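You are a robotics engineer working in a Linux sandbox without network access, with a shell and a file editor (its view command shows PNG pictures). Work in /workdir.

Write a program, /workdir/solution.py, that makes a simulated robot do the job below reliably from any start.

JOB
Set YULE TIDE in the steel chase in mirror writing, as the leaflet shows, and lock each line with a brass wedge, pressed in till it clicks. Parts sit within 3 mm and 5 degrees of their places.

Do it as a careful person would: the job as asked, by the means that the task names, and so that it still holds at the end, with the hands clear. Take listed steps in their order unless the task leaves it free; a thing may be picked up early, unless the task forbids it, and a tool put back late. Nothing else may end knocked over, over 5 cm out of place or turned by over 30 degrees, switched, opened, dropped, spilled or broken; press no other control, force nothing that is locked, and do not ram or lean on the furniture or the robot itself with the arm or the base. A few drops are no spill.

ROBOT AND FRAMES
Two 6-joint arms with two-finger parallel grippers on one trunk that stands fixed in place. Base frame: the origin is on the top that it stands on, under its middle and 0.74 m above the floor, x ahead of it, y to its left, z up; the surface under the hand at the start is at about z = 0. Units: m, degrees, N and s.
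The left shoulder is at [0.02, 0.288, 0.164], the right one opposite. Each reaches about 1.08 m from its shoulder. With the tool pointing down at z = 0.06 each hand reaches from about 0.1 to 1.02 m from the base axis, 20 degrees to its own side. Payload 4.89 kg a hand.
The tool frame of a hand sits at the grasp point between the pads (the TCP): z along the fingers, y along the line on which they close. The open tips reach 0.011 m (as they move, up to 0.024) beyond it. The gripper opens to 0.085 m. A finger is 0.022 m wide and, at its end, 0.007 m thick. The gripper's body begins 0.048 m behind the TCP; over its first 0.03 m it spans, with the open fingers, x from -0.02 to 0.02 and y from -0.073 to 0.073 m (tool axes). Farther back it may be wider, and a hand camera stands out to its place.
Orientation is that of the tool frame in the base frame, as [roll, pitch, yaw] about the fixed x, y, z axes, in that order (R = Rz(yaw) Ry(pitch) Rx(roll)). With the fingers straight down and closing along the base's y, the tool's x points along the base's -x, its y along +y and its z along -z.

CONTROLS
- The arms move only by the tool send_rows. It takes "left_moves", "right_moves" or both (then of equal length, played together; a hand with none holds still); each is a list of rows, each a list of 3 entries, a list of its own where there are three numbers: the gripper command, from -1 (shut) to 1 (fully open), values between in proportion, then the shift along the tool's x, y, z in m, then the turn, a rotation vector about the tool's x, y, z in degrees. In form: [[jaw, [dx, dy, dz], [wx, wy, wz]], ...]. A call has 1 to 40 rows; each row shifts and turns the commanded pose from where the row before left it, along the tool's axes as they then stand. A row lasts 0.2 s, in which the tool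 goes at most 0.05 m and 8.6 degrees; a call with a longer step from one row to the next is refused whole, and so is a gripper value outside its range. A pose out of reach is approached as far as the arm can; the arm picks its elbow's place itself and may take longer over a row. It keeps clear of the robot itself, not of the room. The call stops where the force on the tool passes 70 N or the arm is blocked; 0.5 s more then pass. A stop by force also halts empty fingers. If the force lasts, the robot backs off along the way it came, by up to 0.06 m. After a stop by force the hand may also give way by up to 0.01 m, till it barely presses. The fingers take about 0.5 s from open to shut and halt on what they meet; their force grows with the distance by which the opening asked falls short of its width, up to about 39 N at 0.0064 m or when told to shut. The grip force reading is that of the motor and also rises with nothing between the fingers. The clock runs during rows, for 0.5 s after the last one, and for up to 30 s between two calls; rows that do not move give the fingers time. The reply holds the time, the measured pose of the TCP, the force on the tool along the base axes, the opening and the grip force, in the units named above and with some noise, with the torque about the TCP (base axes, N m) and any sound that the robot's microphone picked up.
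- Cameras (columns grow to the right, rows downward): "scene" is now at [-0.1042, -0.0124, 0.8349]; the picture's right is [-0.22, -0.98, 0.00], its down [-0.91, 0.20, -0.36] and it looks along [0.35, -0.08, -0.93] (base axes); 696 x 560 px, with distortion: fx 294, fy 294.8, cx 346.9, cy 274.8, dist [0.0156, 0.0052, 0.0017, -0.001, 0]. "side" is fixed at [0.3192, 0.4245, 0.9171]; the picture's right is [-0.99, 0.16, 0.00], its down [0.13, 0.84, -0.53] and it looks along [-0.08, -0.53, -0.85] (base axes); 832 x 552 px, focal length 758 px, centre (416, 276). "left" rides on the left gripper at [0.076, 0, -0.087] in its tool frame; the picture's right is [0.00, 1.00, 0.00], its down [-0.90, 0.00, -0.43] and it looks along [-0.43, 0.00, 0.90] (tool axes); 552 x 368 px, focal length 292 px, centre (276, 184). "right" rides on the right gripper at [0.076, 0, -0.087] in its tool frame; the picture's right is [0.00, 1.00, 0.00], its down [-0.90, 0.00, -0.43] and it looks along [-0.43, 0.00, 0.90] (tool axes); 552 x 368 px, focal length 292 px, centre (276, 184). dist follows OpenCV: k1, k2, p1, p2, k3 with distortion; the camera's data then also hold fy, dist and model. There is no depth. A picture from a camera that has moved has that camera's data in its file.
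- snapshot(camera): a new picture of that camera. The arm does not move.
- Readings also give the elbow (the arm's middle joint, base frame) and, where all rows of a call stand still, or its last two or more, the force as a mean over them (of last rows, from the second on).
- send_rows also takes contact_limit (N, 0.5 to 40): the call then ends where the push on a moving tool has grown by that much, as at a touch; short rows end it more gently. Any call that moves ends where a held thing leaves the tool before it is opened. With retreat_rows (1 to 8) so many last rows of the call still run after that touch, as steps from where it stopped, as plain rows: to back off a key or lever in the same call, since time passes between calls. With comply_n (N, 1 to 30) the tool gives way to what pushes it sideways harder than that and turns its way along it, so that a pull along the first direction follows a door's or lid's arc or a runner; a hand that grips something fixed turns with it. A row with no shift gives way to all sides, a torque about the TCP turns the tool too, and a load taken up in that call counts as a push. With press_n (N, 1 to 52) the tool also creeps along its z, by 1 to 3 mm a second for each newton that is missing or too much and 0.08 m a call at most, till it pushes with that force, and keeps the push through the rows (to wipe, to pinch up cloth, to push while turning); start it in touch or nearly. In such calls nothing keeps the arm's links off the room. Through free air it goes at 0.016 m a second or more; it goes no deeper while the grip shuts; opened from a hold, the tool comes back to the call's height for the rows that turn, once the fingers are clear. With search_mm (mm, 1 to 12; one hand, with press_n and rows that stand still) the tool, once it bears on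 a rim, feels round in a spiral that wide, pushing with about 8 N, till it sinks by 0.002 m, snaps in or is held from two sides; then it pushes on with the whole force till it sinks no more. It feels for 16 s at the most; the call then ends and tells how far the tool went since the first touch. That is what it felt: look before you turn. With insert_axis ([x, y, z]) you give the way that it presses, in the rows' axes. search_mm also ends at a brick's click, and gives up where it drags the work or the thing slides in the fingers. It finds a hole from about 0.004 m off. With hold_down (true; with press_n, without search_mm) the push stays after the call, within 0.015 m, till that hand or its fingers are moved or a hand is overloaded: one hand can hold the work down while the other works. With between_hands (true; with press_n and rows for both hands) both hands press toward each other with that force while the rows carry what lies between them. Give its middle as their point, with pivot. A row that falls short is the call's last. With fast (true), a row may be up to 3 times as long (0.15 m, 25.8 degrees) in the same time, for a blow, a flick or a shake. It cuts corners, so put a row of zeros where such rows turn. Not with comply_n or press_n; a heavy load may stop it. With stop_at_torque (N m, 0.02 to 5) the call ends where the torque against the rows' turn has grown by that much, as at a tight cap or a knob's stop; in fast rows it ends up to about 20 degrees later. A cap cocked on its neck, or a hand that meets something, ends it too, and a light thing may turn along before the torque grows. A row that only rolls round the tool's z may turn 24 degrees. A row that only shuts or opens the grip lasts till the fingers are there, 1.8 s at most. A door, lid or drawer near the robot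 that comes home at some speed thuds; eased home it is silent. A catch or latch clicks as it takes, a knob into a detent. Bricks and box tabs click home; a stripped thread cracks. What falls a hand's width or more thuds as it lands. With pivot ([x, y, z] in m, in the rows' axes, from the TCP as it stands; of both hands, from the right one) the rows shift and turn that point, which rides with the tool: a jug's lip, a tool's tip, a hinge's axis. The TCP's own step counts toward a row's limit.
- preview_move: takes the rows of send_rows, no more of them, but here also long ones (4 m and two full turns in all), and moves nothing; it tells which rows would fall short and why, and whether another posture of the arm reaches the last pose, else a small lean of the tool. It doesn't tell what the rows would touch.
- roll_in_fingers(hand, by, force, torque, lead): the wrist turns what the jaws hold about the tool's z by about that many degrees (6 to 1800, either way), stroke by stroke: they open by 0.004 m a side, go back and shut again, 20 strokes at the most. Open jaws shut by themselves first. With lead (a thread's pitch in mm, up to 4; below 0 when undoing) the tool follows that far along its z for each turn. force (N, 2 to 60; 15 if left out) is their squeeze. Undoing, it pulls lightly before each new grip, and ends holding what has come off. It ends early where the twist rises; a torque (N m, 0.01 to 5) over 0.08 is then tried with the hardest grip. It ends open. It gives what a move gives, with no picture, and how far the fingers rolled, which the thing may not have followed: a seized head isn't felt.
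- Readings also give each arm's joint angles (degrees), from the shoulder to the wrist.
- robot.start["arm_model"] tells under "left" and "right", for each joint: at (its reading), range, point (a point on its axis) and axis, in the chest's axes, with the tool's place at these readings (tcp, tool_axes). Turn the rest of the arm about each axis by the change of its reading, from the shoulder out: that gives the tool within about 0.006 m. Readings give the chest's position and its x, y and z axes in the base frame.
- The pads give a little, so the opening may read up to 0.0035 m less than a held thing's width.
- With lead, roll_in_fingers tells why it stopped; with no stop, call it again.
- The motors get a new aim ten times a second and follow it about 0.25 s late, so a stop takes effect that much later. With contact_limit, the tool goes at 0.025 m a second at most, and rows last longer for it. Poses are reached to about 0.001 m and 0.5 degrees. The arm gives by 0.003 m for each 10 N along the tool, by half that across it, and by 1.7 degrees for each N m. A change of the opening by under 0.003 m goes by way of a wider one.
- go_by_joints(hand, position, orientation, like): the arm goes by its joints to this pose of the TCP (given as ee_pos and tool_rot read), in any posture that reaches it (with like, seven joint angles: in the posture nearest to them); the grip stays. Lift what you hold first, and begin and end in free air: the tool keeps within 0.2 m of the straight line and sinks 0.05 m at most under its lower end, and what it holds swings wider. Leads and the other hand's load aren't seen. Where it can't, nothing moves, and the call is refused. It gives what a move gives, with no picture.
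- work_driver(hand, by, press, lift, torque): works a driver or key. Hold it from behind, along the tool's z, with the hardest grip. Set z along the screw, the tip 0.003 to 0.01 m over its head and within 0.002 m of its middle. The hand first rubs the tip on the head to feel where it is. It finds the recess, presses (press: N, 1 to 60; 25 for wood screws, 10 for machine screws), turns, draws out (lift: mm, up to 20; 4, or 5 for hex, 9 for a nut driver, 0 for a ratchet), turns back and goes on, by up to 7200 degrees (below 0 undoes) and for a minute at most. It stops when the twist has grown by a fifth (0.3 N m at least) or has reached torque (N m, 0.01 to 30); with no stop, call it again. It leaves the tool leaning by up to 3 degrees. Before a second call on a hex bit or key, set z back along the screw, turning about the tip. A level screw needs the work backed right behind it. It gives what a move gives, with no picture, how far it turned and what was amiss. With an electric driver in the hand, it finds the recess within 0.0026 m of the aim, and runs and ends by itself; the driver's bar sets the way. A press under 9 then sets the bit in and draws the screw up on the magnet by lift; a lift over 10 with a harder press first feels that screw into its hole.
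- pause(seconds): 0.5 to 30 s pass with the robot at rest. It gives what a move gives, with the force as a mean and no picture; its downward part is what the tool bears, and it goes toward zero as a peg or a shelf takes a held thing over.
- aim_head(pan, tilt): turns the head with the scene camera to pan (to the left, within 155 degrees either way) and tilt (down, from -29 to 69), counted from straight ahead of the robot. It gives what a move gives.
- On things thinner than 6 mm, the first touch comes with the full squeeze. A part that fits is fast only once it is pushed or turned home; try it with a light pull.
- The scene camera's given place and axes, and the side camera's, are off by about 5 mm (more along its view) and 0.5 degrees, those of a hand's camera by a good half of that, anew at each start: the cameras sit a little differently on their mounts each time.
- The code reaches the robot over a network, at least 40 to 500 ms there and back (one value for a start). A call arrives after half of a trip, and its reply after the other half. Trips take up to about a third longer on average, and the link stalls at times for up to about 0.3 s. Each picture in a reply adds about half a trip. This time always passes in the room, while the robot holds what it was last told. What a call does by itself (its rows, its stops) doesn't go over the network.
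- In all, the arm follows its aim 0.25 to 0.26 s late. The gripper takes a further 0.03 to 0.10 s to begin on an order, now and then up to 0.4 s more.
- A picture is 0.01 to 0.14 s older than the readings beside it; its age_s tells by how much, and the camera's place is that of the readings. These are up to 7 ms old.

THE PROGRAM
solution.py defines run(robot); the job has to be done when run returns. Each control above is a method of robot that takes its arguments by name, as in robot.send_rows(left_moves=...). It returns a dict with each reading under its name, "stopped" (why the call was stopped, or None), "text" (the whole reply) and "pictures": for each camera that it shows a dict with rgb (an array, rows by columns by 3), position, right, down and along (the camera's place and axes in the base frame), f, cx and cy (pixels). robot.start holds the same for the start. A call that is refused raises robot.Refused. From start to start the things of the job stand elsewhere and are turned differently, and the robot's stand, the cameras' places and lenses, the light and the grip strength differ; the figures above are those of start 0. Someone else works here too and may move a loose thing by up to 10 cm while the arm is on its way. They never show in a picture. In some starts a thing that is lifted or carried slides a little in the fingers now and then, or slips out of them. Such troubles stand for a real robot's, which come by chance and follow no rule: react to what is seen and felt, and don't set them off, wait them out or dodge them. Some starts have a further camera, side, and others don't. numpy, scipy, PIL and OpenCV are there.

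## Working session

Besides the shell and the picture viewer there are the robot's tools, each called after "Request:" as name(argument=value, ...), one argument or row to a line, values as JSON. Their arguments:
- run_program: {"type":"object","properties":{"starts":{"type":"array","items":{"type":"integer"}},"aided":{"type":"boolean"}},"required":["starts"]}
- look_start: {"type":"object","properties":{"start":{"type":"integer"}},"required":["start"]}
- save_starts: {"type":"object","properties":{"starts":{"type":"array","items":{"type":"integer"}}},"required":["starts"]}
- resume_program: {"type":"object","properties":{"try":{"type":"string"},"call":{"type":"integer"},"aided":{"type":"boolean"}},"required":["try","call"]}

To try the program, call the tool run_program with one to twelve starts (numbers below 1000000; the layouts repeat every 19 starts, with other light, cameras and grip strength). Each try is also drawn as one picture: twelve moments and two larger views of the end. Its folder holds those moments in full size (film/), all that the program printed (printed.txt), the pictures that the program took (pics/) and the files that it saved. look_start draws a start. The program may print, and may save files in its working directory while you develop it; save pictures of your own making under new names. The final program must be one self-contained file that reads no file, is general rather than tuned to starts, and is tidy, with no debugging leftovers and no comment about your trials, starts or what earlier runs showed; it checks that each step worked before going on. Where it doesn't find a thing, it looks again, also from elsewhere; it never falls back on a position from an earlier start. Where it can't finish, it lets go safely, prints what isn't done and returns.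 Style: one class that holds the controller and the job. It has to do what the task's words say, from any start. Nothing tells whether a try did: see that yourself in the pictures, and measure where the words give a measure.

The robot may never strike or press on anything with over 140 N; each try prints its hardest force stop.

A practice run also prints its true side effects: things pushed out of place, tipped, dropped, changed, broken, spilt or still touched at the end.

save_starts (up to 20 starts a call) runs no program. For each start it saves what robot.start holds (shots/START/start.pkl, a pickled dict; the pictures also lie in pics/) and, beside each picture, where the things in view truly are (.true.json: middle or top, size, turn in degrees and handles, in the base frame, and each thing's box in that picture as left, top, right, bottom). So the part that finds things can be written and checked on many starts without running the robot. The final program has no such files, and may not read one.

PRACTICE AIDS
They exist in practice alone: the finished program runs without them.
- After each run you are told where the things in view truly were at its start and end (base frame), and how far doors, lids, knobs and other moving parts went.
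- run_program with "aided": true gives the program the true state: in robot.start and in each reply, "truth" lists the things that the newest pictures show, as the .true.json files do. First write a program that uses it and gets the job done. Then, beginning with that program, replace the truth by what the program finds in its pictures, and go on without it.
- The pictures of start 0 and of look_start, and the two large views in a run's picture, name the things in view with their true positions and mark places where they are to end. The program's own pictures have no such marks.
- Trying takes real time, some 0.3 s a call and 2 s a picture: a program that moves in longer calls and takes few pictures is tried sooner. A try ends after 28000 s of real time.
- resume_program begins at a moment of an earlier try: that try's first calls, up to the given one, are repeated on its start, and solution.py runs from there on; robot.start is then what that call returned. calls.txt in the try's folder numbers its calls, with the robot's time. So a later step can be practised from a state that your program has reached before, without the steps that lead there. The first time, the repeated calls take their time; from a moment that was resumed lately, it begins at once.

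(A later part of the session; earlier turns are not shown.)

```bash
cd /workdir/dev; sed -n 1,330p parts/60_controller.py
```

```text
# ---------------------------------------------------------------- the controller and the job

PARK_HEIGHT = 0.31
# With a hand raised like this, the other arm can pass under it and close by its shoulder.
RAISED = {hand: shift([0.48, -0.02 * side, 0.58]) @ pointing_down(-20 * side, 70) for hand, side in SIDE.items()}
WAY_SPOTS = [(0.36, 0.08), (0.36, -0.05), (0.42, 0.18), (0.27, 0)]   # y toward the hand's own side
ARM_GIVE = np.array([0.00015, 0.00015, 0.0003])   # m for each N, with the tool pointing down
MOST_STEPS, MOST_SETBACKS, MOST_SURVEYS = 70, 16, 20
# Places for the hand cameras, from the chase; y counts toward each hand's own side.
# Each row: where it is, the spot that it looks at, and the way that the hand faces.
HIGH_LOOKS = [((0.24, 0.14, 0.41), (0.24, 0.14, 0), 0), ((0.2, 0.42, 0.41), (0.2, 0.42, 0), 0)]
SLANT_LOOKS = [((0.33, 0.1, 0.39), (0.12, 0.1, 0), 180), ((0.33, 0.47, 0.37), (0.03, 0.38, 0), 195),
               ((0.13, 0.54, 0.37), (0.13, 0.24, 0), -90), ((-0.02, 0.36, 0.37), (0.28, 0.42, 0), 10)]
LOW_LOOKS = [((x, y, 0.29), (x, y, 0), 0) for x, y in ((0.1, 0.26), (-0.11, 0.28), (-0.15, 0.09), (0.12, 0.09))]
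CHASE_EYES = {-90: (0, 0, 0.21), 0: (-0.11, 0, 0.19), 90: (0, -0.1, 0.19)}


class Typesetter:
    """Drives the arms through the job, one at a time. A step that fails raises RuntimeError."""

    def __init__(self, robot):
        self.robot, self.reply = robot, robot.start
        self.hand, self.raised = "left", False
        self.aims = {hand: self.tool(hand) for hand in SIDE}
        self.parks = {}
        self.openings = dict.fromkeys(SIDE, OPEN)
        self.mounts = dict.fromkeys(SIDE, np.eye(4))
        self.gains = {hand: np.ones(3, np.float32) for hand in SIDE}
        self.room, self.chase, self.surveys = UNKNOWN_ROOM, None, 0
        self.slots = [slot for line in LINES for slot in make_slots(*line)]
        self.loose, self.shunned = [], []
        self.held, self.clicked = None, False

    # ------------------------------------------------------------ what is where

    def wanted(self):
        return [slot.name for slot in self.slots if not slot.filled]

    def next_slot(self):
        return next(slot for slot in self.slots if not slot.filled)

    def type_set(self):
        return [make_part(slot.name, self.chase @ slot.pose) for slot in self.slots if slot.filled]

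    def things(self, but=None):
        return [part for part in self.loose if part is not but] + self.type_set() + [make_part("chase", self.chase)]

    def forget(self, part):
        self.loose = [other for other in self.loose if other is not part]

    # ------------------------------------------------------------ moving

    def tool(self, hand=None):
        hand = hand or self.hand
        pose = shift(self.reply[f"{hand}_ee_pos"])
        pose[:3, :3] = Rotation.from_euler("xyz", self.reply[f"{hand}_tool_rot"], degrees=True).as_matrix()
        return pose

    def width(self, hand=None):
        return float(np.clip(self.reply[f"{hand or self.hand}_gripper_width"], 0, OPEN))

    def note(self, reply):
        """Takes in new readings, and notices a wedge's click and the loss of a held part."""
        self.reply = reply
        for sound in re.findall(r"\b(?:snap|click|pop)\b", " ".join(re.findall("heard:.*", reply["text"]))):
            self.clicked = sound != "pop"
        if self.held and self.width() < self.held.width - 0.005:
            name, self.held, self.loose = self.held.name, None, []
            raise RuntimeError(f"the {name} slipped out of the fingers")

    def rows(self, poses):
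        steps = inv(np.concatenate([[self.aims[self.hand]], poses[:-1]])) @ poses
        jaw = 2 * self.openings[self.hand] / OPEN - 1
        return {f"{self.hand}_moves": [[jaw, step[:3, 3].tolist(), rotation_of(step).tolist()] for step in steps]}

    def send(self, poses, **options):
        """Moves the tool through the poses; False if the call was stopped."""
        for first in range(0, len(poses), 40):
            batch = poses[first:first + 40]
            self.reply = self.robot.send_rows(**self.rows(batch), **options)
            miss = rotation_of(inv(batch[-1]) @ self.tool())
            self.aims[self.hand] = batch[-1] @ turn(miss, 0.25 if norm(miss) < 1.5 else 1)
            self.aims[self.hand][:3, 3] = self.tool()[:3, 3]
            self.note(self.reply)
            if self.reply["stopped"]:
                return False
        return True

    def stay(self, rows, **options):
        return self.send(np.array([self.aims[self.hand]] * rows), **options)

    def grip(self, opening):
        if opening != self.openings[self.hand]:
            self.openings[self.hand] = opening
            self.stay(1)

    def move(self, goal):
        return self.send(glide(self.aims[self.hand], goal))

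    def feel(self, goal, step=0.002, limit=4):
        """Moves straight and slowly; False if the tool touched something on the way."""
        return self.send(glide(self.aims[self.hand], goal, step), contact_limit=limit)

    def creep(self, goal):
        """Feels its way to goal and takes out what error remains."""
        free = self.feel(goal, 0.005)
        for _ in range(3):
            if free and difference(self.tool(), goal)[0] > 0.0004:
                free = self.send(np.array([goal] * 3), contact_limit=4)
        return free

    def rise(self, height):
        aim = self.aims[self.hand]
        if aim[2, 3] < height - 0.005:
            self.move(shift((height - aim[2, 3]) * Z) @ aim)

    # ------------------------------------------------------------ keeping clear

    def arm_margin(self, hand, tools, other):
        """By how much the arm is within its reach and off the robot, the walls and tall things,
        with the other hand at the pose other."""
        rods, _, slack = arm_shape(hand, tools)
        base, shoulder, upper_arm, elbow, forearm, wrist, neck, _ = rods.values()
        gripper = hand_balls(OPEN)
        gripper = place_balls(tools, np.vstack([gripper[:-5:3], gripper[-5:]]))
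        joints, links = rod_balls([wrist, neck], 3), rod_balls([upper_arm, elbow, forearm], 6)
        whole = np.concatenate([gripper, joints, links], -2)
        knuckle = forearm[1]
        return np.min([slack, rod_gap(gripper, [base, shoulder, forearm]) - 0.025,
                       rod_gap(gripper, [upper_arm]) - 0.038, rod_gap(joints, [upper_arm]) - 0.052,
                       rod_gap(whole, HEAD_POLE) - 0.005,
                       rod_gap(whole, arm_shape(OTHER[hand], other)[0].values()) - 0.03,
                       (wall_distance(self.room, whole) - whole[..., 3]).min(-1),
                       (room_distance(self.room, joints) - joints[..., 3]).min(-1) - 0.015,
                       np.minimum(room_distance(self.room, knuckle), knuckle[..., 2] - 0.04) - 0.085], axis=0)

    def reaching_cost(self, hand, tools, raised=False):
        margins = self.arm_margin(hand, tools, (RAISED if raised else self.parks)[OTHER[hand]])
        return (tightness(margins, 0.03) + 0.7 * (hand != self.hand) + 3 * raised
                + 5 * np.maximum(-SIDE[hand] * tools[..., 1, 3], 0))

    def headroom(self, tools):
        """How far the hand and its load are from large things and above all small ones."""
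        balls = hand_balls(self.width())
        if self.held:
            load = place(self.held.pose, corners_of(self.held.name))
            balls = np.vstack([balls, np.column_stack([load, np.zeros(len(load))])])
        balls = place_balls(tools, balls)
        return (np.minimum(room_distance(self.room, balls), balls[..., 2] - 0.045) - balls[..., 3]).min(-1)

    def space_at(self, points, but=None):
        """Distance of points from everything that stands on the table and the mat."""
        return np.minimum(distance_from(self.things(but), points), room_distance(self.room, points))

    def hand_gap(self, tools, balls, but=None):
        """The least gap between the hand and anything at all."""
        points, mat = place(tools, balls[:, :3]), self.room.mat
        ground = np.minimum(points[..., 2], box_distance(points, mat.pose, mat.half))
        return (np.minimum(ground, self.space_at(points, but)) - balls[:, 3]).min(-1)

    def routes(self, goal):
        """Ways to goal, each as straight legs: direct, over the top, and by a spot near the middle."""
        start = self.aims[self.hand]
        bottom, top = sorted((start[2, 3], goal[2, 3]))
        heights = sorted({bottom, top, 0.16, 0.22, PARK_HEIGHT, 0.35}, key=lambda z: (z < top, abs(z - top)))
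        for long_way in (False, True):
            yield [glide(start, goal, long_way=long_way)]
        for spot, height, long_way in product([None, *WAY_SPOTS], heights, (False, True)):
            up, over = (shift(max(height - pose[2, 3], 0) * Z) @ pose for pose in (start, goal))
            across = [glide(up, over, long_way=long_way)]
            if spot:
                middle = across[0][len(across[0]) // 2]
                middle = turn(swing(middle[:3, 2], -Z)) @ middle
                middle[:3, 3] = spot[0], spot[1] * SIDE[self.hand], height
                across = [glide(up, middle), glide(middle, over)]
            yield [glide(start, up), *across, glide(over, goal)]

    def is_clear(self, poses):
        """Whether a way is safe; it may be as tight as its ends are while it is close to them."""
        margins, gaps = self.arm_margin(self.hand, poses, self.aims[OTHER[self.hand]]), self.headroom(poses)
        least = np.full(len(poses), 0.015)
        for end in (0, -1):
            close = norm(poses[:, :2, 3] - poses[end, :2, 3], axis=1) < 0.02
            least[close] = np.minimum(least[close], gaps[end] - 0.003)
        return (margins.min() > min(0, margins[0]) - 0.002 and (gaps >= least).all()
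                and np.abs(np.diff(arm_shape(self.hand, poses)[1])).max() < 60)

    def travel(self, goal, *beyond):
        """Takes the hand to goal through free air; False if there is no way, or if the arm could
        not go on from there to the poses beyond."""
        clear = (legs for legs in self.routes(goal) if self.is_clear(np.concatenate([[self.aims[self.hand]], *legs])))
        for legs in islice(clear, 4):
            stride = 1 + sum(map(len, legs)) // 25
            outline = np.array([pose for leg in legs for pose in leg[::-stride][::-1]] + list(beyond))
            if "every row is in reach" not in self.robot.preview_move(**self.rows(outline))["text"]:
                continue
            for leg in legs:
                metres, degrees = difference(leg[-1], self.aims[self.hand])
                if metres > 0.002 or degrees > 1:
                    if not self.send(leg) or difference(self.tool(), leg[-1])[0] > 0.015:
                        raise RuntimeError("the arm was stopped on its way")
            return True
        return False

    def park(self):
        """Takes the hand high up and as far to its own side as there is room."""
        self.grip(OPEN)
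        for y in np.arange(0.45, 0.2, -0.03):
            pose = shift([0.42, SIDE[self.hand] * y, PARK_HEIGHT]) @ pointing_down(0)
            if self.arm_margin(self.hand, pose, self.aims[OTHER[self.hand]]) > 0.005 and self.travel(pose):
                break
        self.parks[self.hand] = self.aims[self.hand]

    def park_both(self):
        for _ in SIDE:
            self.park()
            self.hand = OTHER[self.hand]
        self.raised = False

    def use(self, hand, raised=False):
        """Makes this the working hand, with the other one parked or raised out of its way."""
        if (hand, raised) != (self.hand, self.raised):
            if raised or self.raised:
                self.park_both()
            self.hand = OTHER[hand]
            self.park()
            self.raised = raised and self.travel(RAISED[self.hand])
            self.hand = hand

    # ------------------------------------------------------------ looking

    def picture(self):
        self.note(self.robot.pause(seconds=0.5))
        hand, gains = self.hand, self.gains[self.hand]
        picture = self.robot.snapshot(camera=hand)["pictures"][hand]
        if (gains == 1).all() and (balanced := white_balance(picture["rgb"])) is not None:
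            gains[:] = balanced
        balls = robot_balls({h: self.tool(h) for h in SIDE}, {h: self.width(h) for h in SIDE}, hand)
        return make_view(picture, hand, self.mounts[hand], gains, balls)

    def look(self, target, eye, hands=SIDE, yaw=None):
        """A view of target from about eye, or None if no hand gets there."""
        options = grid(np.arange(-180, 180, 15), (-25, -10, 5, 20),
                       (-0.04, 0, 0.04, 0.08), (-0.04, 0, 0.04), (0, 0.04))
        cameras = pointing_down(options[:, 0], options[:, 1]) @ CAMERA
        cameras[:, :3, 3] = eye + options[:, 2:]
        right, down, ahead = place(inv(cameras), target[None])[:, 0].T
        off_centre = np.hypot(right / ahead / 2, down / ahead + 0.15)
        tools = cameras[off_centre < 0.22] @ inv(CAMERA)
        costs = (norm(options[:, 2:], axis=1) / 0.03 + 3 * off_centre)[off_centre < 0.22]
        costs += tightness(self.headroom(tools) - 0.012, 0.004)
        ways = []
        for hand in hands:
            wanted, leeway = (self.aims[hand], 90) if yaw is None else (pointing_down(yaw, -25), 45)
            totals = costs + self.reaching_cost(hand, tools) + difference(wanted, tools)[1] / leeway
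            ways += [(totals[i], hand, tools[i]) for i in np.argsort(totals)[:4] if totals[i] < np.inf]
        for _, hand, tool in sorted(ways, key=lambda way: way[0]):
            self.use(hand)
            self.grip(OPEN)
            if self.travel(tool):
                return self.picture()
        return None

    def sweep(self, middle, looks):
        """Views from these places about middle, each hand on its own side."""
        views = []
        for hand, (eye, target, yaw) in product((self.hand, OTHER[self.hand]), looks):
            side = np.array([1, SIDE[hand], 1])
            views.append(self.look(middle + side * target, middle + side * eye, [hand], SIDE[hand] * yaw))
        return [view for view in views if view]

    def calibrate(self, views):
        """Finds how the cameras sit on their mounts, and corrects the views by that."""
        middle = self.chase[:3, 3]
        more = [self.look(middle, middle + eye, [hand], yaw)
                for hand, (yaw, eye) in product((self.hand, OTHER[self.hand]), CHASE_EYES.items())]
        views += [view for view in more if view]
        self.chase, self.mounts = calibrate(views, self.chase)
        for view in views:
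            view.camera = view.camera @ self.mounts[view.hand]

    def survey(self):
        """Looks over the whole table, from other places each time."""
        aside = turn(Z, 140 * self.surveys)[:3, 0] * (0.04 if self.surveys else 0)
        for x, y in product((0.28, 0.48), (0.12, 0.35)):
            views = self.sweep(aside, [((x, y, 0.41), (x, y, 0), 0)])
            if found := find_chase(views, self.chase):
                break
        else:
            raise RuntimeError("the chase is not to be seen")
        if not self.surveys or difference(found.pose, self.chase)[0] > 0.004:
            self.chase = found.pose
        views += self.sweep(self.chase[:3, 3] + aside, HIGH_LOOKS)
        if not self.surveys:
            self.room = map_room(views, self.chase)
        views += self.sweep(self.chase[:3, 3] + aside, SLANT_LOOKS + LOW_LOOKS)
        if not self.surveys:
            self.calibrate(views)
        self.surveys += 1
        self.room = map_room(views, self.chase)
        self.loose = find_parts(views, self.room, self.chase, self.type_set(), self.wanted())

    def identify(self, guess, spot, views):
        """The best fit at a spot, and whether it is beyond doubt."""
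        site = (spot, patches(views, spot, 0.05, self.things(but=guess)),
                supports(spot, self.room.mat, self.chase, self.type_set()))
        fits = recognise(*site, [*LETTERS, WEDGE], UPRIGHT)
        if best_of(fits).quality < 0.72 or best_of(fits).name == WEDGE:
            fits += recognise(*site, sorted(set(self.wanted())), FALLEN)
        best = best_of(fits)
        rivals = [fit for fit in fits if fit.name != best.name or fit.pose[:3, 2] @ best.pose[:3, 2] < 0.7]
        return best, best.quality > FIRM and all(fit.merit < 0.94 * best.merit for fit in rivals)

    def inspect(self, guess):
        """What lies where a part was last seen, by views from close by; None if nothing does."""
        spot, length = guess.pose[:3, 3], unit(guess.pose[:3, 1] * [1, 1, 0] + 1e-6 * X)
        eyes = [spot + 0.17 * Z]
        for side in (length, np.cross(Z, length)):
            eyes += sorted((spot + 0.11 * way + 0.135 * Z for way in (side, -side)),
                           key=lambda eye: norm(eye - 0.3 * X))
        views, part = [], None
        for eye in eyes:
            hidden = room_distance(self.room, np.linspace(spot, eye, 12)[3:]).min() == 0
            if (not hidden or len(views) < 2) and (view := self.look(spot, eye)):
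                views.append(view)
                if len(views) > 1:
                    part, sure = self.identify(guess, spot, views)
                    needed = 2 + (tilt_of(part.pose) > 5) + 2 * (tilt_of(part.pose) > 45)
```

```bash
cd /workdir/dev; sed -n 330,642p parts/60_controller.py
```

```text
                    needed = 2 + (tilt_of(part.pose) > 5) + 2 * (tilt_of(part.pose) > 45)
                    if part.quality < 0.35 or (sure and len(views) >= needed):
                        break
                    spot = part.pose[:3, 3]
        self.forget(guess)
        if not part or part.quality < 0.5:
            return None
        self.loose = [part] + [other for other in self.loose if distance_from([part], other.pose[:3, 3]) > 0.005]
        return part

    def find(self, name):
        """A loose part of this name, just seen from close by; one that lies in the chase comes
        first. A block that has fallen over is hard to read, so one that may be it will do."""
        def promise(part):
            in_chase = box_distance(part.pose[:3, 3], self.chase, SHAPES["chase"].half + Z) < 0
            return part.odds.get(name, 0) + 0.2 * in_chase

        for again in range(4):
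            if again and self.surveys < MOST_SURVEYS:
                self.survey()
            for guess in sorted(self.loose, key=promise, reverse=True)[:3]:
                if guess.odds.get(name, 0) > 0.75 and (part := self.inspect(guess)):
                    if part.name == name or (tilt_of(part.pose) > 45 and part.odds.get(name, 0) > 0.85):
                        return part
                    part.odds = {part.name: 1}
        raise RuntimeError(f"no {name} is to be seen")

    def follow_chase(self, views):
        """Checks that the chase is where it was, and keeps up with a small shift."""
        held = [make_part(self.held.name, self.tool() @ self.held.pose)] if self.held else []
        seen = patches(views, self.chase[:3, 3], 0.13, self.type_set() + held, 0.0009)
        fit = refine("chase", self.chase[None], seen, (0.005, 0.005, 0, 0, 0, 3), WIDE_SEARCH)
        if fit.quality < 0.4 and fit.shown > 0.3:
            self.loose = []
            raise RuntimeError("the chase is not where it was")
        metres, degrees = difference(fit.pose, self.chase)
        if fit.quality > 0.75 and not self.held and (metres > 0.002 or degrees > 1):
            self.chase = fit.pose

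    def is_in_place(self, part, slot):
        metres, degrees = difference(part.pose @ likenesses(part.name), self.chase @ slot.pose)
        return part.name == slot.name and ((metres < 0.0025) & (degrees < 4)).any()

    def is_seated(self, slot, views):
        pose = self.chase @ slot.pose
        others = [thing for thing in self.things() if difference(thing.pose, pose)[0] > 0.001]
        fit = refine(slot.name, pose[None], patches(views, pose[:3, 3], 0.04, others), LYING_FLAT)
        return fit.quality > 0.5 and self.is_in_place(fit, slot)

    def misplaced(self, slots):
        """Those of these slots whose parts are not seen to sit in them."""
        middle, views = self.chase[:3, 3], []
        for side in (SIDE[self.hand] * Y, -X, -SIDE[self.hand] * Y):
            if slots and (view := self.look(middle, middle + 0.08 * side + 0.18 * Z)):
                views.append(view)
                self.follow_chase(views)
                slots = [slot for slot in slots if not self.is_seated(slot, views)]
        return slots

    def proofread(self):
        """Checks the open end of the line; a block that is out of its place counts as loose again."""
        for slot in reversed([slot for slot in self.slots if slot.filled]):
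            if slot.name == WEDGE or not self.misplaced([slot]):
                break
            slot.filled = False
            self.loose.insert(0, make_part(slot.name, self.chase @ slot.pose))

    # ------------------------------------------------------------ handling

    def rate(self, part, poses, grasps, width, costs, slot=None):
        """The ways in which either hand can make these grasps of the part, with their costs."""
        ways, tools = [], poses @ grasps
        costs = costs + (lean_of(tools) / 60) ** 2
        for tool in self.shunned:
            metres, degrees = difference(tool, tools)
            costs = costs + 15 * ((metres < 0.01) & (degrees < 15))
        stations = [tools, backed_off(tools)] + ([self.chase @ slot.pose @ grasps] if slot else [])
        reaching = {(hand, raised): np.max([self.reaching_cost(hand, at, raised) for at in stations], 0)
                    + difference(self.aims[hand], tools)[1] / 360 for hand, raised in product(SIDE, (False, True))
                    if not raised or SIDE[hand] * part.pose[1, 3] < -0.1}
        for spare, cost in ((0.014, 0), (0.008, 1)):
            gaps = self.hand_gap(tools, gripping_balls(width, width + spare), part)
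            for hand, raised in reaching:
                totals = costs + cost + 2 * tightness(gaps - 0.0003, 0.005) + reaching[hand, raised]
                ways += [SimpleNamespace(cost=totals[i], hand=hand, raised=raised, pose=poses[i], tool=tools[i],
                                         slot=slot, width=width, opening=width + spare)
                         for i in np.argsort(totals)[:4] if totals[i] < np.inf]
        return ways

    def ways_to_take(self, part, slot=None):
        """Ways to take a part, the best first: to set it at once, or else to lay it down better."""
        half, ways = SHAPES[part.name].half, []
        if slot and slot.name == part.name and tilt_of(part.pose) < 45:
            poses, grasps = map(np.array, zip(*product(part.pose @ likenesses(part.name), setting_grasps(part.name))))
            ways = self.rate(part, poses, grasps, 2 * half[1], 0, slot)
            yield from sorted((way for way in ways if way.cost < 10), key=lambda way: way.cost)
        ways = [way for way in ways if way.cost >= 10]
        for axis, width in enumerate(2 * half):
            grasps, holds = shifting_grasps(part.name, axis)
            balls = gripping_balls(width, width + 0.014)
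            costs = 1 / np.maximum(holds, 0.1) - 1 + resting_costs(part.name, grasps, balls)
            usable = (holds > 0.16) & (costs < np.inf) & (lean_of(part.pose @ grasps) < MOST_LEAN)
            if usable.any():
                ways += self.rate(part, np.array([part.pose] * usable.sum()), grasps[usable], width, costs[usable])
        yield from sorted(ways, key=lambda way: way.cost)

    def pick_up(self, part, slot):
        """Lifts a part; True if it is held so that it can be set in the slot."""
        for way in self.ways_to_take(part, slot):
            self.use(way.hand, way.raised)
            self.grip(way.opening)
            if self.travel(backed_off(way.tool), way.tool):
                break
        else:
            part.odds = {}
            raise RuntimeError(f"there is no way to take the {part.name}")
        seen = patches([self.picture()], part.pose[:3, 3], 0.05, self.things(but=part))
        fit = refine(part.name, part.pose[None], seen, LYING_FLAT)
        metres, degrees = difference(fit.pose, part.pose)
        if fit.quality < 0.3 or metres > 0.004 or degrees > 6:
            raise RuntimeError(f"the {part.name} is not where it was")
        reached = self.creep(0.6 * way.tool + 0.4 * backed_off(way.tool)) and self.feel(way.tool)
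        if not reached or not way.slot:
            self.shunned.append(way.tool)
        if not reached:
            raise RuntimeError(f"the fingers met something at the {part.name}")
        self.grip(0)
        if abs(self.width() - way.width) > 0.004:
            raise RuntimeError(f"the fingers missed the {part.name}")
        pose = inv(self.tool()) @ way.pose
        axis = pose[:3, np.abs(pose[1, :3]).argmax()]
        pose = nudge(pose, np.r_[-pose[1, 3] * Y, swing(axis, np.sign(axis[1]) * Y)])
        self.held = SimpleNamespace(name=part.name, pose=pose, width=self.width())
        self.forget(part)
        self.move(backed_off(way.tool))
        return way.slot is not None

    def release(self):
        opening, self.held = self.held.width + 0.011, None
        self.grip(opening)
        self.move(backed_off(self.aims[self.hand]))

    def ways_to_lay(self):
        """Poses on free spots of the mat in which the held part can be laid, the best first."""
        name, mat, ways = self.held.name, self.room.mat, []
        spots = MAP_POINTS[::6, ::6].reshape(-1, 3) + 0.02 * Z
        space = np.minimum(self.space_at(spots), 0.025 - box_distance(spots, mat.pose, mat.half + Z))
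        costs = 3 * tightness(space - 0.03, 0.03) + norm(spots - self.tool()[:3, 3], axis=1)
        index, yaws = grid(np.argsort(costs)[:40], np.arange(0, 360, 30)).T
        balls = gripping_balls(self.held.width, self.held.width + 0.011)
        for steps, attitude in RESTS:
            poses = shift(spots[index]) @ turn(Z, yaws) @ attitude
            poses[:, 2, 3] = MAT_TOP + depth_below(name, attitude)
            tools = poses @ inv(self.held.pose)
            if lean_of(tools[0]) < MOST_LEAN + 10:
                totals = (10 * steps + costs[index] + tightness(self.hand_gap(tools, balls) + 0.002, 0.01)
                          + self.reaching_cost(self.hand, np.array([tools, backed_off(tools)]), self.raised).max(0)
                          + difference(self.tool(), tools)[1] / 180)
                for yaw in np.unique(yaws):
                    i = np.where(yaws == yaw, totals, np.inf).argmin()
                    part = make_part(name, poses[i])
                    if yaws[i] == yaw and totals[i] < np.inf:
                        ways.append(SimpleNamespace(cost=totals[i], part=part, steps=steps))
        ways.sort(key=lambda way: way.cost)
        for way in ways:
            if any(then.cost < 10 * way.steps for then in self.ways_to_take(way.part, self.next_slot())):
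                yield way.part
        yield from (way.part for way in ways)

    def put_down(self):
        """Lays the held part on the mat, upright if the grip allows it."""
        for part in self.ways_to_lay():
            tool = part.pose @ inv(self.held.pose)
            if self.travel(backed_off(tool), tool):
                break
        else:
            raise RuntimeError(f"there is no way to lay down the {self.held.name}")
        self.loose.insert(0, part)
        if self.feel(shift(0.016 * Z) @ tool, 0.005):
            self.feel(shift(-0.004 * Z) @ tool, 0.001, 3)
        if self.tool()[2, 3] > tool[2, 3] + 0.01:
            part.odds = {}
            raise RuntimeError("something lies on the spot")
        self.release()

    def insert(self, slot):
        """Sets the held part into its pocket and pushes a block up against the line; False if it
        does not go in."""
        def tool_at(height):
            gap = 0.0005 if slot.name == WEDGE else 0.008
            return self.chase @ shift([-gap, 0, height]) @ slot.pose @ inv(self.held.pose)

        def offset():
            return (inv(self.chase @ slot.pose) @ self.tool() @ self.held.pose)[:3, 3]

        if not self.travel(tool_at(HOVER), tool_at(0)):
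            raise RuntimeError("there is no way to the chase")
        self.follow_chase([self.picture()])
        if not (self.creep(tool_at(0.03)) and self.creep(tool_at(0.014))):
            return False
        self.feel(tool_at(-0.003))
        for search in ({}, {"search_mm": 3}):
            if offset()[2] > 0.0055:
                self.stay(3, press_n=8, **search)
                self.move(shift(ARM_GIVE * self.reply[f"{self.hand}_wrist_force"]) @ self.aims[self.hand])
        if offset()[2] > 0.006 and not self.clicked:
            return False
        if slot.name != WEDGE:
            self.move(shift(0.0025 * Z) @ self.aims[self.hand])
            for _ in range(4):
                if offset()[0] < -0.002:
                    self.feel(shift((0.004 - offset()[0]) * self.chase[:3, 0]) @ self.aims[self.hand], 0.001)
        self.release()
        return True

    def lock(self, slot):
        """Presses the wedge home with the shut fingertips, clear of the block beside it; False
        if it has not clicked."""
        wedge = make_part(WEDGE, self.chase @ slot.pose)
        self.loose.insert(0, wedge)
        tools = wedge.pose @ shift([-0.006, 0, SHAPES[WEDGE].top + tip_reach(0)]) @ pointing_down([0, 180])
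        for hand, tool in sorted(product(SIDE, tools), key=lambda way: self.reaching_cost(*way)
                                 + difference(self.aims[way[0]], way[1])[1] / 90):
            self.use(hand)
            self.grip(0)
            if self.travel(backed_off(tool), tool):
                break
        else:
            raise RuntimeError("there is no way to the wedge")
        if self.creep(shift(0.015 * Z) @ tool):
            self.feel(shift(-0.002 * Z) @ tool)
            for force in (15, 30, 45):
                self.stay(3, press_n=force)
                if self.clicked:
                    break
        self.move(backed_off(self.aims[self.hand]))
        locked, self.clicked = self.clicked, False
        if locked:
            self.forget(wedge)
        return locked

    def free_hand(self):
        """Lifts the hand clear and lays down anything that it holds."""
        if not self.held and self.openings[self.hand] == 0:
            self.grip(min(self.width() + 0.011, OPEN))
        self.rise(0.11)
        if self.held:
            self.put_down()

    # ------------------------------------------------------------ the job

    def step(self):
        """Sets the next part, or else lays it where it can be taken better."""
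        self.free_hand()
        slot = self.next_slot()
        part = self.find(slot.name)
        if self.is_in_place(part, slot):
            self.forget(part)
            slot.filled = slot.name != WEDGE or self.lock(slot)
        elif self.pick_up(part, slot):
            slot.filled = self.insert(slot) and (slot.name != WEDGE or self.lock(slot))
            self.free_hand()
            self.proofread()
        else:
            return
        if not slot.filled:
            raise RuntimeError(f"the {slot.name} is not in its place")

    def begin(self):
        for hand in SIDE:
            self.hand = hand
            self.rise(PARK_HEIGHT)
        self.park_both()

    def read_over(self):
        for slot in self.misplaced(self.slots):
            slot.filled = False

    def withdraw(self):
        self.free_hand()
        self.park_both()

    def let_go(self):
        """Sets the held part down right under the hand."""
        self.feel(shift(-self.tool()[2, 3] * Z) @ self.aims[self.hand], 0.003)
        self.release()

    def attempt(self, action):
        """False if the action failed, was refused, or had pictures that show too little to work on."""
        try:
            action()
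        except (RuntimeError, self.robot.Refused, ValueError, cv2.error) as trouble:
            print(f"Setback: {trouble}.")
            return False
        return True

    def run(self):
        setbacks = not self.attempt(self.begin)
        for _ in range(MOST_STEPS):
            if self.wanted() and setbacks < MOST_SETBACKS:
                setbacks += not self.attempt(self.step)
        if not self.wanted():
            self.attempt(self.read_over)
        for _ in range(3):
            if self.attempt(self.withdraw):
                break
            if self.held:
                self.attempt(self.let_go)
        print(f"Not set: {', '.join(self.wanted())}." if self.wanted() else "Both lines are set and locked.")


def run(robot):
    Typesetter(robot).run()
```

```bash
cd /workdir/dev; cat devrun.py; cat t29.py t53.py t52.py t55.py
```

```text
"""dev only: runs sol.py with a log of calls and a trace of what it decides"""
import sys,pickle,time,traceback,os,zlib
os.environ.setdefault('OMP_NUM_THREADS','1'); os.environ.setdefault('OPENBLAS_NUM_THREADS','1')
sys.path.insert(0,'/workdir/dev')
import sol
from sol import *
cv2.setNumThreads(1)
np.set_printoptions(suppress=True,precision=4,linewidth=170)
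class Logged:
    def __init__(s,robot):
        s._r=robot; s.start=robot.start; s.Refused=robot.Refused; s.n=0; s.truth=None; s.f=open('calls.pkl','wb'); s.put('start',{},{k:v for k,v in robot.start.items() if k!='pictures'})
    def put(s,*a): pickle.dump(a,s.f); s.f.flush()
    def __getattr__(s,n):
        f=getattr(s._r,n)
        def g(**kw):
            r=f(**kw); s.n+=1; s.put(n,kw,r)
            if n=='snapshot' and r.get('truth'): s.truth=r['truth']
            if n=='preview_move' and 'every row' not in r['text']: say('preview:',r['text'][:150])
            if n=='send_rows':
                if r['stopped'] and 'contact_limit' not in kw: say('stopped:',str(r['stopped'])[:110])
                for l in r['text'].split('\n'):
                    if 'heard' in l or 'leant' in l: say('text:',l[:150])
            return r
        return g
def read_log(p):
    L=[]
    with open(p,'rb') as f:
        while True:
            try: L.append(pickle.load(f))
            except EOFError: return L
class Replay:
    Refused=KeyError
    def __init__(s,p,stop=None): s.L=read_log(p); s.start=s.L[0][2]; s.n=0; s.truth=None; s.stop=stop
    def __getattr__(s,n):
        def g(**kw):
            s.n+=1
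            if s.n>=len(s.L) or s.n==s.stop: raise EOFError('end of log')
            m,k,r=s.L[s.n]
            if m!=n: raise EOFError(f'diverged at {s.n}: {m} vs {n}')
            if n=='snapshot' and r.get('truth'): s.truth=r['truth']
            return r
        return g
ROBOT=None; OUT=None
def say(*a): print('[%d]'%ROBOT.n,*a,file=OUT,flush=True)
def name_of(t):
    n=t['name']; return 'wedge' if 'wedge' in n else n.split()[1].upper() if 'block' in n else 'chase' if 'chase' in n else None
def versus(name,pose):
    T=[t for t in ROBOT.truth or [] if name_of(t) not in(None,'chase')]
    if not T: return ''
    t=min(T,key=lambda t:norm(t['centre']-pose[:3,3])); dy=(np.degrees(np.arctan2(pose[1,0],pose[0,0]))-t['yaw']+90)%180-90
    return '| true %s t%d err %s dyaw %.1f'%(name_of(t),t['tilt'],((pose[:3,3]-t['centre'])*1e3).round(1),dy)
_refine=sol.refine
def traced(name,starts,seen,doubt,*a):
    fit=_refine(name,starts,seen,doubt,*a); who=sys._getframe(1).f_code.co_name
    if who in('pick_up','follow_held','follow_chase','is_seated','confirm'):
        d=inv(starts[0])@fit.pose
        if who!='is_seated' or fit.quality<0.62 or norm(d[:3,3])>0.0017 or norm(rotation_of(d))>2:
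            say('   ',who,name,'q%.2f'%fit.quality,'d',(d[:3,3]*1e3).round(1),rotation_of(d).round(1),versus(name,fit.pose) if who=='follow_held' else '')
    return fit
sol.refine=traced
class Dev(Typesetter):
    only_survey=False
    def survey(s):
        t=time.process_time(); super().survey()
        say('SURVEY',s.surveys,'cpu %.0f'%(time.process_time()-t),'chase',s.chase[:2,3],'%.2f'%rotation_of(s.chase)[2],' '.join('%s(%.0f,%.0f t%.0f q%.2f)'%(p.name,*p.pose[:2,3]*1e3,tilt_of(p.pose),p.quality) for p in s.loose))
        if OUT.name=='trace.txt': pickle.dump((s.room,s.loose,s.chase,s.mounts),open('room%d.pkl'%s.surveys,'wb'))
        if s.only_survey: raise EOFError('survey only')
    def look(s,target,eye,*a):
        v=super().look(target,eye,*a)
        if v is None or norm(v.camera[:3,3]-eye)>0.07: say('    look from',np.round(eye,2),'->',v and v.camera[:3,3].round(2))
        return v
    def identify(s,guess,spot,views):
        p,sure=super().identify(guess,spot,views)
        say('  identify',len(views),p.name,'t%.0f q%.2f'%(tilt_of(p.pose),p.quality),'sure' if sure else 'unsure',p.pose[:3,3].round(3),{k:round(float(v),2) for k,v in p.odds.items() if v>0.8 and k!=p.name},versus(p.name,p.pose))
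        return p,sure
    def ways_to_take(s,part,slot=None):
        top=sys._getframe(1).f_code.co_name=='pick_up'
        for way in super().ways_to_take(part,slot):
            G=inv(way.pose)@way.tool
            if top: say('  way %s %s c%.1f %s lean%.0f ax%d sp%.0f'%(part.name,way.hand+'^'*way.raised,way.cost,'SET' if way.slot else 'shift',lean_of(way.tool),np.abs(G[:3,1]).argmax(),(way.opening-way.width)*1e3))
            yield way
    def send(s,poses,**kw):
        ok=super().send(poses,**kw)
        if s.slot is not None and s.held and ('press_n' in kw or kw.get('contact_limit') and (not ok or s.tool()[2,3]<0.055)) or 'press_n' in kw:
            o=(inv(s.chase@s.slot.pose)@s.tool()@(s.held.pose if s.held else np.eye(4)))
            say('    ','search' if 'search_mm' in kw else 'press' if 'press_n' in kw else 'feel',ok,(o[:3,3]*1e3).round(1),rotation_of(o).round(1) if s.held else '',s.reply[s.hand+'_wrist_force'],str(s.reply['stopped'] or '')[:90] if 'press_n' in kw else '')
        return ok
    def picture(s):
        v=super().picture()
        if s.held and ROBOT.truth:
            P=s.tool()@s.held.pose; T=[t for t in ROBOT.truth if name_of(t) not in(None,'chase')]
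            t=min(T,key=lambda t:norm(t['centre']-P[:3,3])); d=(t['centre']-P[:3,3])@s.tool()[:3,:3]*1e3
            if norm(d)>1.8 or abs(t['tilt']-tilt_of(P))>2.5: say('    SLID',name_of(t),d.round(1),'tilt',t['tilt'],'vs %.0f'%tilt_of(P),'yaw',t['yaw'])
        return v
    slot=None
    def insert(s,slot):
        s.slot=slot; say('INSERT',slot.name,s.hand,'clock %.0f'%s.reply['clock']); return super().insert(slot)
    def step(s):
        s.slot=None
        try: super().step()
        except RuntimeError as e: say('SETBACK',e); raise
    def put_down(s):
        super().put_down(); p=s.loose[0]; say('LAID',p.name,p.pose[:3,3].round(3),'t%.0f lean%.0f'%(tilt_of(p.pose),lean_of(s.tool())))
def run(robot,only_survey=False):
    global ROBOT,OUT
    ROBOT=Logged(robot); OUT=open('trace.txt','w'); t=Dev(ROBOT); t.only_survey=only_survey; t0=time.time()
    try: t.run()
    except EOFError: pass
    except Exception: print(traceback.format_exc()[-1200:])
    print('calls',ROBOT.n,'clock',t.reply['clock'],'real %.0f cpu %.0f'%(time.time()-t0,time.process_time()))
def replay(folder,stop=None,cls=Dev,quiet=False):
    global ROBOT,OUT
    ROBOT=Replay(folder+'/calls.pkl',stop); OUT=open('/dev/null','w') if quiet else sys.stdout; t=cls(ROBOT)
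    try: t.run()
    except EOFError as e: print(e)
    return t
# why is there no way to take a part
from lib import *
class Fake:
    Refused=KeyError
    def __init__(s):
        s.T={h:shift([0.5,0.25*SIDE[h],0.31])@pointing_down(0) for h in SIDE}; s.w=dict.fromkeys(SIDE,OPEN); s.start=s.read(); s.n=0; s.rows=0; s.hold=0
    def read(s):
        r=dict(text='',stopped=None)
        for h,T in s.T.items(): r[h+'_ee_pos']=T[:3,3].copy(); r[h+'_tool_rot']=Rotation.from_matrix(T[:3,:3]).as_euler('xyz',degrees=True); r[h+'_gripper_width']=s.w[h]
        return r
    def send_rows(s,**kw):
        s.n+=1
        for h in SIDE:
            for j,d,w in kw.get(h+'_moves',[]):
                assert norm(d)<=0.05 and norm(w)<=8.6
                s.T[h]=s.T[h]@shift(d)@turn(w); s.w[h]=max((j+1)/2*OPEN,s.hold); s.rows+=1
        return s.read()
    def preview_move(s,**kw): return dict(text='every row is in reach')
    def pause(s,**kw): return s.read()
def setup(s):
    R,parts,chase=pickle.load(open(f'../tmp/map{s}.pkl' if isinstance(s,int) else s,'rb'))[:3]
    f=Fake(); t=Typesetter(f); t.room=R; t.chase=chase; t.loose=parts
    t.park_both()
    return f,t
if __name__=='__main__':
    f,t=setup(int(sys.argv[1]) if sys.argv[1].isdigit() else sys.argv[1]); xy=np.array(sys.argv[2:4],float)/1e3
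    part=min(t.loose,key=lambda p:norm(p.pose[:2,3]-xy)); print(part.name,part.pose[:3,3],tilt_of(part.pose),'parks',[p[:3,3].round(2) for p in t.parks.values()],t.room.low,t.room.high)
    for axis,width in enumerate(2*SHAPES[part.name].half):
        g,hold=shifting_grasps(part.name,axis); c=resting_costs(part.name,g,gripping_balls(width,width+0.014))
        ok=(hold>0.35)&(c<np.inf)&(lean_of(part.pose@g)<MOST_LEAN); T=part.pose@g[ok]
        if not ok.any(): continue
        gap=t.hand_gap(T,gripping_balls(width,width+0.008),part)
        for h,P in product(SIDE,(t.parks,RAISED)):
            m=np.minimum(t.arm_margin(h,T,P[OTHER[h]]),t.arm_margin(h,backed_off(T),P[OTHER[h]])); i=np.minimum(m,(gap-0.0015)*3).argmax()
            print('axis',axis,h,'n',ok.sum(),'gap ok',(gap>0.0015).sum(),'arm ok',(m>0).sum(),'both',((gap>0.0015)&(m>0)).sum(),'best gap %.4f m %.3f'%(gap[i],m[i]),'z',T[i,:3,2].round(2),'x',T[i,:3,0].round(2),'slack %.3f'%arm_shape(h,T[i])[2])
    W=list(islice(t.ways_to_take(part,[q for q in t.slots if q.name==part.name][0]),10)); print([(w.hand,w.raised,round(float(w.cost),1)) for w in W])
    for w in W[:3]: t.use(w.hand,w.raised); print(t.raised,t.travel(backed_off(w.tool),w.tool),f.rows)
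from t49 import *
from collections import Counter
f,t=setup(sys.argv[1]); xy=np.array(sys.argv[2:4],float)/1e3
part=min(t.loose,key=lambda p:norm(p.pose[:2,3]-xy))
for axis,width in enumerate(2*SHAPES[part.name].half):
    g,hold=shifting_grasps(part.name,axis); c=resting_costs(part.name,g,gripping_balls(width,width+0.014))
    ok=(hold>0.16)&(c<np.inf)&(lean_of(part.pose@g)<MOST_LEAN); T=part.pose@g[ok]
    if not ok.any(): continue
    balls=gripping_balls(width,width+0.008); gap=t.hand_gap(T,balls,part)
    for h in SIDE:
        D=parts(t,h,T,t.parks[OTHER[h]]); D2=parts(t,h,backed_off(T),t.parks[OTHER[h]]); D={k:np.minimum(D[k],D2[k]) for k in D}
        rows={}
        for i in range(len(T)):
            key=(tuple(T[i,:3,2].round(2)),round(float(T[i,1,0]),1))
            k=min(D,key=lambda k:D[k][i]); sc=min(gap[i]*3,D[k][i])
            if key not in rows or sc>rows[key][0]:
                P=place(T[i],balls[:,:3]); j=(t.space_at(P,part)-balls[:,3]).argmin()
                rows[key]=(sc,gap[i],balls[j].round(3),P[j].round(3),{q:round(float(D[q][i]),3) for q in D if D[q][i]<0.005})
        for key,r in sorted(rows.items(),key=lambda kr:-kr[1][0])[:5]: print(axis,h,np.array(key[0]),key[1],'gap %.4f'%r[1],*r[2:])
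from rd import *
from PIL import Image
R,parts,chase=pickle.load(open(sys.argv[1]+'/room1.pkl','rb'))[:3]
V,_=run_views(sys.argv[1]); T=things(V)
im=show_map(R,parts,'',T); m=np.array(Image.open('../tmp/m.png'))[:,:1104]
im=cv2.resize(im,None,fx=1104/im.shape[1],fy=1104/im.shape[1],interpolation=0)
Image.fromarray(np.vstack([im,m])).save('../tmp/m2.png')
for t in T:
    if 'leaf' in t['name'] or 'tray' in t['name']: print(t)
print([v.camera[:3,3].round(2) for v in V])
import glob,re,numpy as np
np.set_printoptions(suppress=True,precision=2,linewidth=170)
num=lambda s:np.array(s.split(),float)
H=[];N=[];rows=[]
for p in sorted(glob.glob('../runs/018_*/trace.txt')+glob.glob('../runs/020_*/trace.txt')):
    txt=open(p).read(); clean=True
    for blk in txt.split('INSERT ')[1:]:
        name,hand=blk.split()[:2]
        fc=[num(m) for m in re.findall(r'follow_chase chase q[\d.]+ d \[([^\]]*)\]',blk)]
        ev=[(k,num(o)) for k,o in re.findall(r'\s(feel|press|search) (?:True|False) \[([^\]]*)\]',blk)]
        if not ev or len(fc)<1: continue
        if clean and name!='wedge': H.append(fc[0])
        s=[o for k,o in ev if k=='search']; pr=[o for k,o in ev if k=='press']
        if s: clean=False
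        if clean and len(fc)>1 and name!='wedge': N.append(fc[1])
        rows.append((p[8:-10],name,hand,fc[0],ev[0][1],pr[0] if pr else None,s[0] if s else None,fc[1] if len(fc)>1 else None,'SLID' in blk.split('feel')[0]))
print('held',np.mean(H,0),np.std(H,0),len(H)); print('free',np.mean(N,0),np.std(N,0),len(N))
L=[r for r in rows if r[1]!='wedge']; print(len(L),'first in',sum(r[4][2]<5.5 for r in L),'by press',sum(r[4][2]>=5.5 and r[6] is None for r in L),'search',sum(r[6] is not None for r in L))
for r in rows:
    if r[6] is not None: print(r[0],r[1],r[2][0],'seen',r[3][:2],'feel',r[4],'press',r[5],'search',r[6],'after',None if r[7] is None else r[7][:2],'SLID'*r[8])
```

```bash
cd /workdir/dev; python t55.py | tail -75
```

```text
held [ 0.15 -0.09  0.  ] [0.76 0.62 0.  ] 104
free [ 0.18 -0.    0.  ] [0.52 0.62 0.  ] 88
186 first in 100 by press 46 search 40
018_start18 U l seen [-0.3  0.7] feel [-8.3  0.5 12.1] press [-7.8  0.7 11.6] search [-6.4 -0.7  1.5] after [ 0.5 -2.1] SLID
018_start18 L l seen [-1.7  0.5] feel [-7.4 -1.3 11.4] press [-6.9 -0.7 10.7] search [-9.8  1.3  0.6] after [-0.7  0.2] SLID
018_start18 E r seen [ 0.6 -0.1] feel [-7.1 -0.4  9.7] press [-7.3 -0.3  9.5] search [-6.6  1.6 -0.1] after [ 0.7 -0.1] 
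018_start23 E l seen [ 1.2 -2.4] feel [-7.5 -0.3  9.8] press [-7.3 -0.6  9.3] search [-7.5 -1.6 -0. ] after [ 0.8 -2.2] 
018_start23 wedge l seen [-0.1  0.1] feel [-0.7  0.2 13.6] press [-0.5  0.2  7. ] search [-2.1  0.4  0.2] after None 
018_start29 L l seen [-0.1  0.2] feel [-8.1  0.2  9.1] press [-7.9  0.1  8.7] search [-8.7 -0.4 -0.3] after [0.5 0.6] 
018_start29 E l seen [2.  0.3] feel [-7.3  0.1  9.2] press [-7.5 -0.4  8.7] search [-9.  -0.9 -0.3] after [-0.6 -0.3] 
018_start29 D l seen [1.4 0.2] feel [-7.4  0.8 10.2] press [-7.2  1.1 10.1] search [-7.3 -0.5  0.2] after [-0.6 -0.5] 
018_start33 D r seen [ 0.3 -0.1] feel [-8.5  0.1 11.4] press [-8.3  0.3  7.3] search [-5.7  0.7  2.3] after [ 0.1 -0.1] 
018_start37 U r seen [0.4 0.5] feel [-8.4  0.2  9. ] press [-8.5 -0.1  5.3] search [-8.2 -0.4  0. ] after [0.8 0.4] 
018_start39 L r seen [-0.4  0.7] feel [-7.9  0.2  9.2] press [-8.1 -0.1  5.5] search [-8.4 -0.6  0.2] after [ 0.5 -0.6] 
018_start39 E l seen [ 0.8 -0.2] feel [-8.   0.8  9.4] press [-7.8  0.6  9. ] search [-8.8 -0.4  0.1] after [ 0.5 -0.2] 
018_start39 I l seen [ 0.1 -0. ] feel [-7.4  0.5  9.8] press [-7.6  0.3  9.2] search [-7.5 -0.5  0. ] after [ 0.4 -0.4] 
018_start4 I l seen [-0.5 -0.6] feel [-7.7 -0.9 13. ] press [-7.4  0.1  9.3] search [-7.3  0.5  3. ] after [-0.3 -0.3] SLID
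020_start102 U l seen [-0.3 -0.9] feel [-7.7 -0.1  9. ] press [-7.8 -0.2  5.7] search [-7.4 -0.7  0.2] after [ 0.7 -0.6] 
020_start103 E r seen [ 0.1 -1.2] feel [-8.6 -0.4  9.1] press [-8.   0.1  6.4] search [-9.1  0.4  0.1] after [-0. -1.] 
020_start103 wedge r seen [ 0.5 -0.7] feel [-0.5  0.2  9.9] press [-0.6  0.3  9.9] search [2.4 0.3 0.2] after [-0.7 -0.9] 
020_start112 L r seen [-0.3 -0.6] feel [-8.2 -0.3  5.8] press [-8.5  0.   5.6] search [-7.5 -1.6  5.8] after [ 0.3 -0.6] SLID
020_start112 E r seen [ 0.1 -1.1] feel [-6.9 -0.3  9.4] press [-7.1 -0.6  8.9] search [-4.7 -1.7 -0.3] after [ 0.3 -1.3] 
020_start112 E l seen [ 0.7 -1. ] feel [-8.6  0.   9.9] press [-8.3  0.3  9.7] search [-8.5 -1.9 -0.2] after [-0.2 -1.6] 
020_start112 T r seen [-0.5 -1.2] feel [-8.2 -0.1  9.7] press [-8.4 -0.4  9. ] search [-8.6 -0.7  0.1] after [ 0.4 -0.7] 
020_start112 D r seen [ 0.1 -1.1] feel [-8.2  0.3 10.2] press [-8.6  0.6 10. ] search [-8.2 -0.9 -0.1] after [-0.2 -0.9] 
020_start112 E l seen [ 1.  -0.7] feel [-8.3 -0.1 10.1] press [-7.9 -0.2  9.4] search [-9.6 -1.8  0.3] after [-0.2 -1.2] 
020_start113 U l seen [ 0.1 -0. ] feel [-7.3 -0.3  9.6] press [-7.  -0.2  9.2] search [-8.1  0.7 -0.2] after [-0.  -0.6] 
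020_start114 U r seen [0.1 0.3] feel [-7.6 -0.2 11.2] press [-8.  -0.6  9.1] search [-7.6 -1.1  1.5] after [-0.5  0.3] SLID
020_start114 L r seen [0.5 0.3] feel [-8.2  0.3  8.1] press [-8.5  0.4  7.5] search [-7.3 -1.  -2. ] after [-0.1  0.7] SLID
020_start114 E l seen [1.5 0.5] feel [-7.4 -0.   9.5] press [-7.2 -0.3  6.2] search [-15.2   1.2  -1.4] after [1.2 2. ] SLID
020_start114 wedge l seen [ 0.3 -0.4] feel [-0.6  0.1 12.7] press [-0.2  0.9  9.9] search [-1.7 -1.5 -0.8] after None 
020_start114 T r seen [-1.5 -0.8] feel [-8.1  0.4  9.9] press [-8.3  0.6  9.5] search [-7.2 -0.9 -1.1] after [-0.8 -0.7] 
020_start114 I r seen [-1.4  0.2] feel [-8.3  0.2  9.2] press [-8.4 -0.4  8.2] search [-8.3 -1.5 -1.5] after [-1.4  0.1] SLID
020_start114 E r seen [-1.2 -0.6] feel [-7.4 -0.1  9.7] press [-8.1 -0.3  9. ] search [-8.5 -1.3 -0.4] after [-0.8 -0.5] 
020_start115 Y l seen [-1.5 -1. ] feel [-7.9  0.3  9. ] press [-7.1  0.3  8.9] search [-7.9 -0.7  0.2] after [ 0.5 -0.4] 
020_start115 L r seen [0.5 0.7] feel [-7.6  0.4  8.9] press [-7.9  0.1  8. ] search [-7.3 -0.8 -0.5] after [-0.7 -0.7] 
020_start115 E l seen [ 0.9 -0.9] feel [-7.4  0.2  9.2] press [-7.2 -0.1  5.4] search [-7.6 -1.6 -0.4] after [ 1.3 -1.8] 
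020_start116 L l seen [ 0.5 -0.1] feel [-7.9  0.4  9.6] press [-7.8  0.4  9.3] search [-7.8 -0.6  0. ] after [-1.1 -0. ] 
020_start116 E l seen [1.6 0.3] feel [-7.5  0.1  9.4] press [-7.2 -0.   8.7] search [-9.5 -0.5  0.5] after [ 1.4 -0.2] 
020_start116 wedge r seen [0.8 0.8] feel [-0.9  2.5 10. ] press [-1.   2.5  9.8] search [-0.4 -1.1  0.2] after None 
020_start116 I r seen [-0.2  0.7] feel [-9.   0.1  9.5] press [-8.1 -0.4  8.7] search [-6.9 -1.1  0. ] after [-0.2  0.7] 
020_start116 E l seen [ 1.7 -0.3] feel [-7.5  0.1  9.7] press [-7.  -0.4  9.2] search [-11.2  -0.6   0.3] after [ 0.9 -0.1] 
020_start117 U l seen [0.6 0.6] feel [-7.5  0.9 13.3] press [-7.6  0.2  9.5] search [-7.  -0.3  3.1] after [0.7 0.8] SLID
020_start118 Y l seen [-0.9  0.4] feel [-8.8 -0.4  9.9] press [-7.5  0.8  8.6] search [-8.   1.  -0.2] after [0.5 0.2] 
020_start118 E l seen [0.1 0.1] feel [-7.2  0.4  9. ] press [-7.   0.4  8.8] search [-9.6 -0.9 -1.1] after [ 0.3 -1.4] 
020_start118 D l seen [-2.2  0.6] feel [-8.2 -0.3  9. ] press [-7.9 -0.2  8.5] search [-8.3  1.  -1.7] after [-1.7  0.6] SLID
020_start118 E l seen [-1.3  0.5] feel [-8.5  0.4  9.6] press [-8.1  0.9  8.8] search [-8.1  1.2  0.1] after [-1.7  0.5] 
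020_start118 wedge r seen [1.6 0.6] feel [-0.6 -0.4  9.9] press [-0.7 -0.2  9.5] search [-0.9  1.3 -0.4] after [-0.9  0.6] 
```

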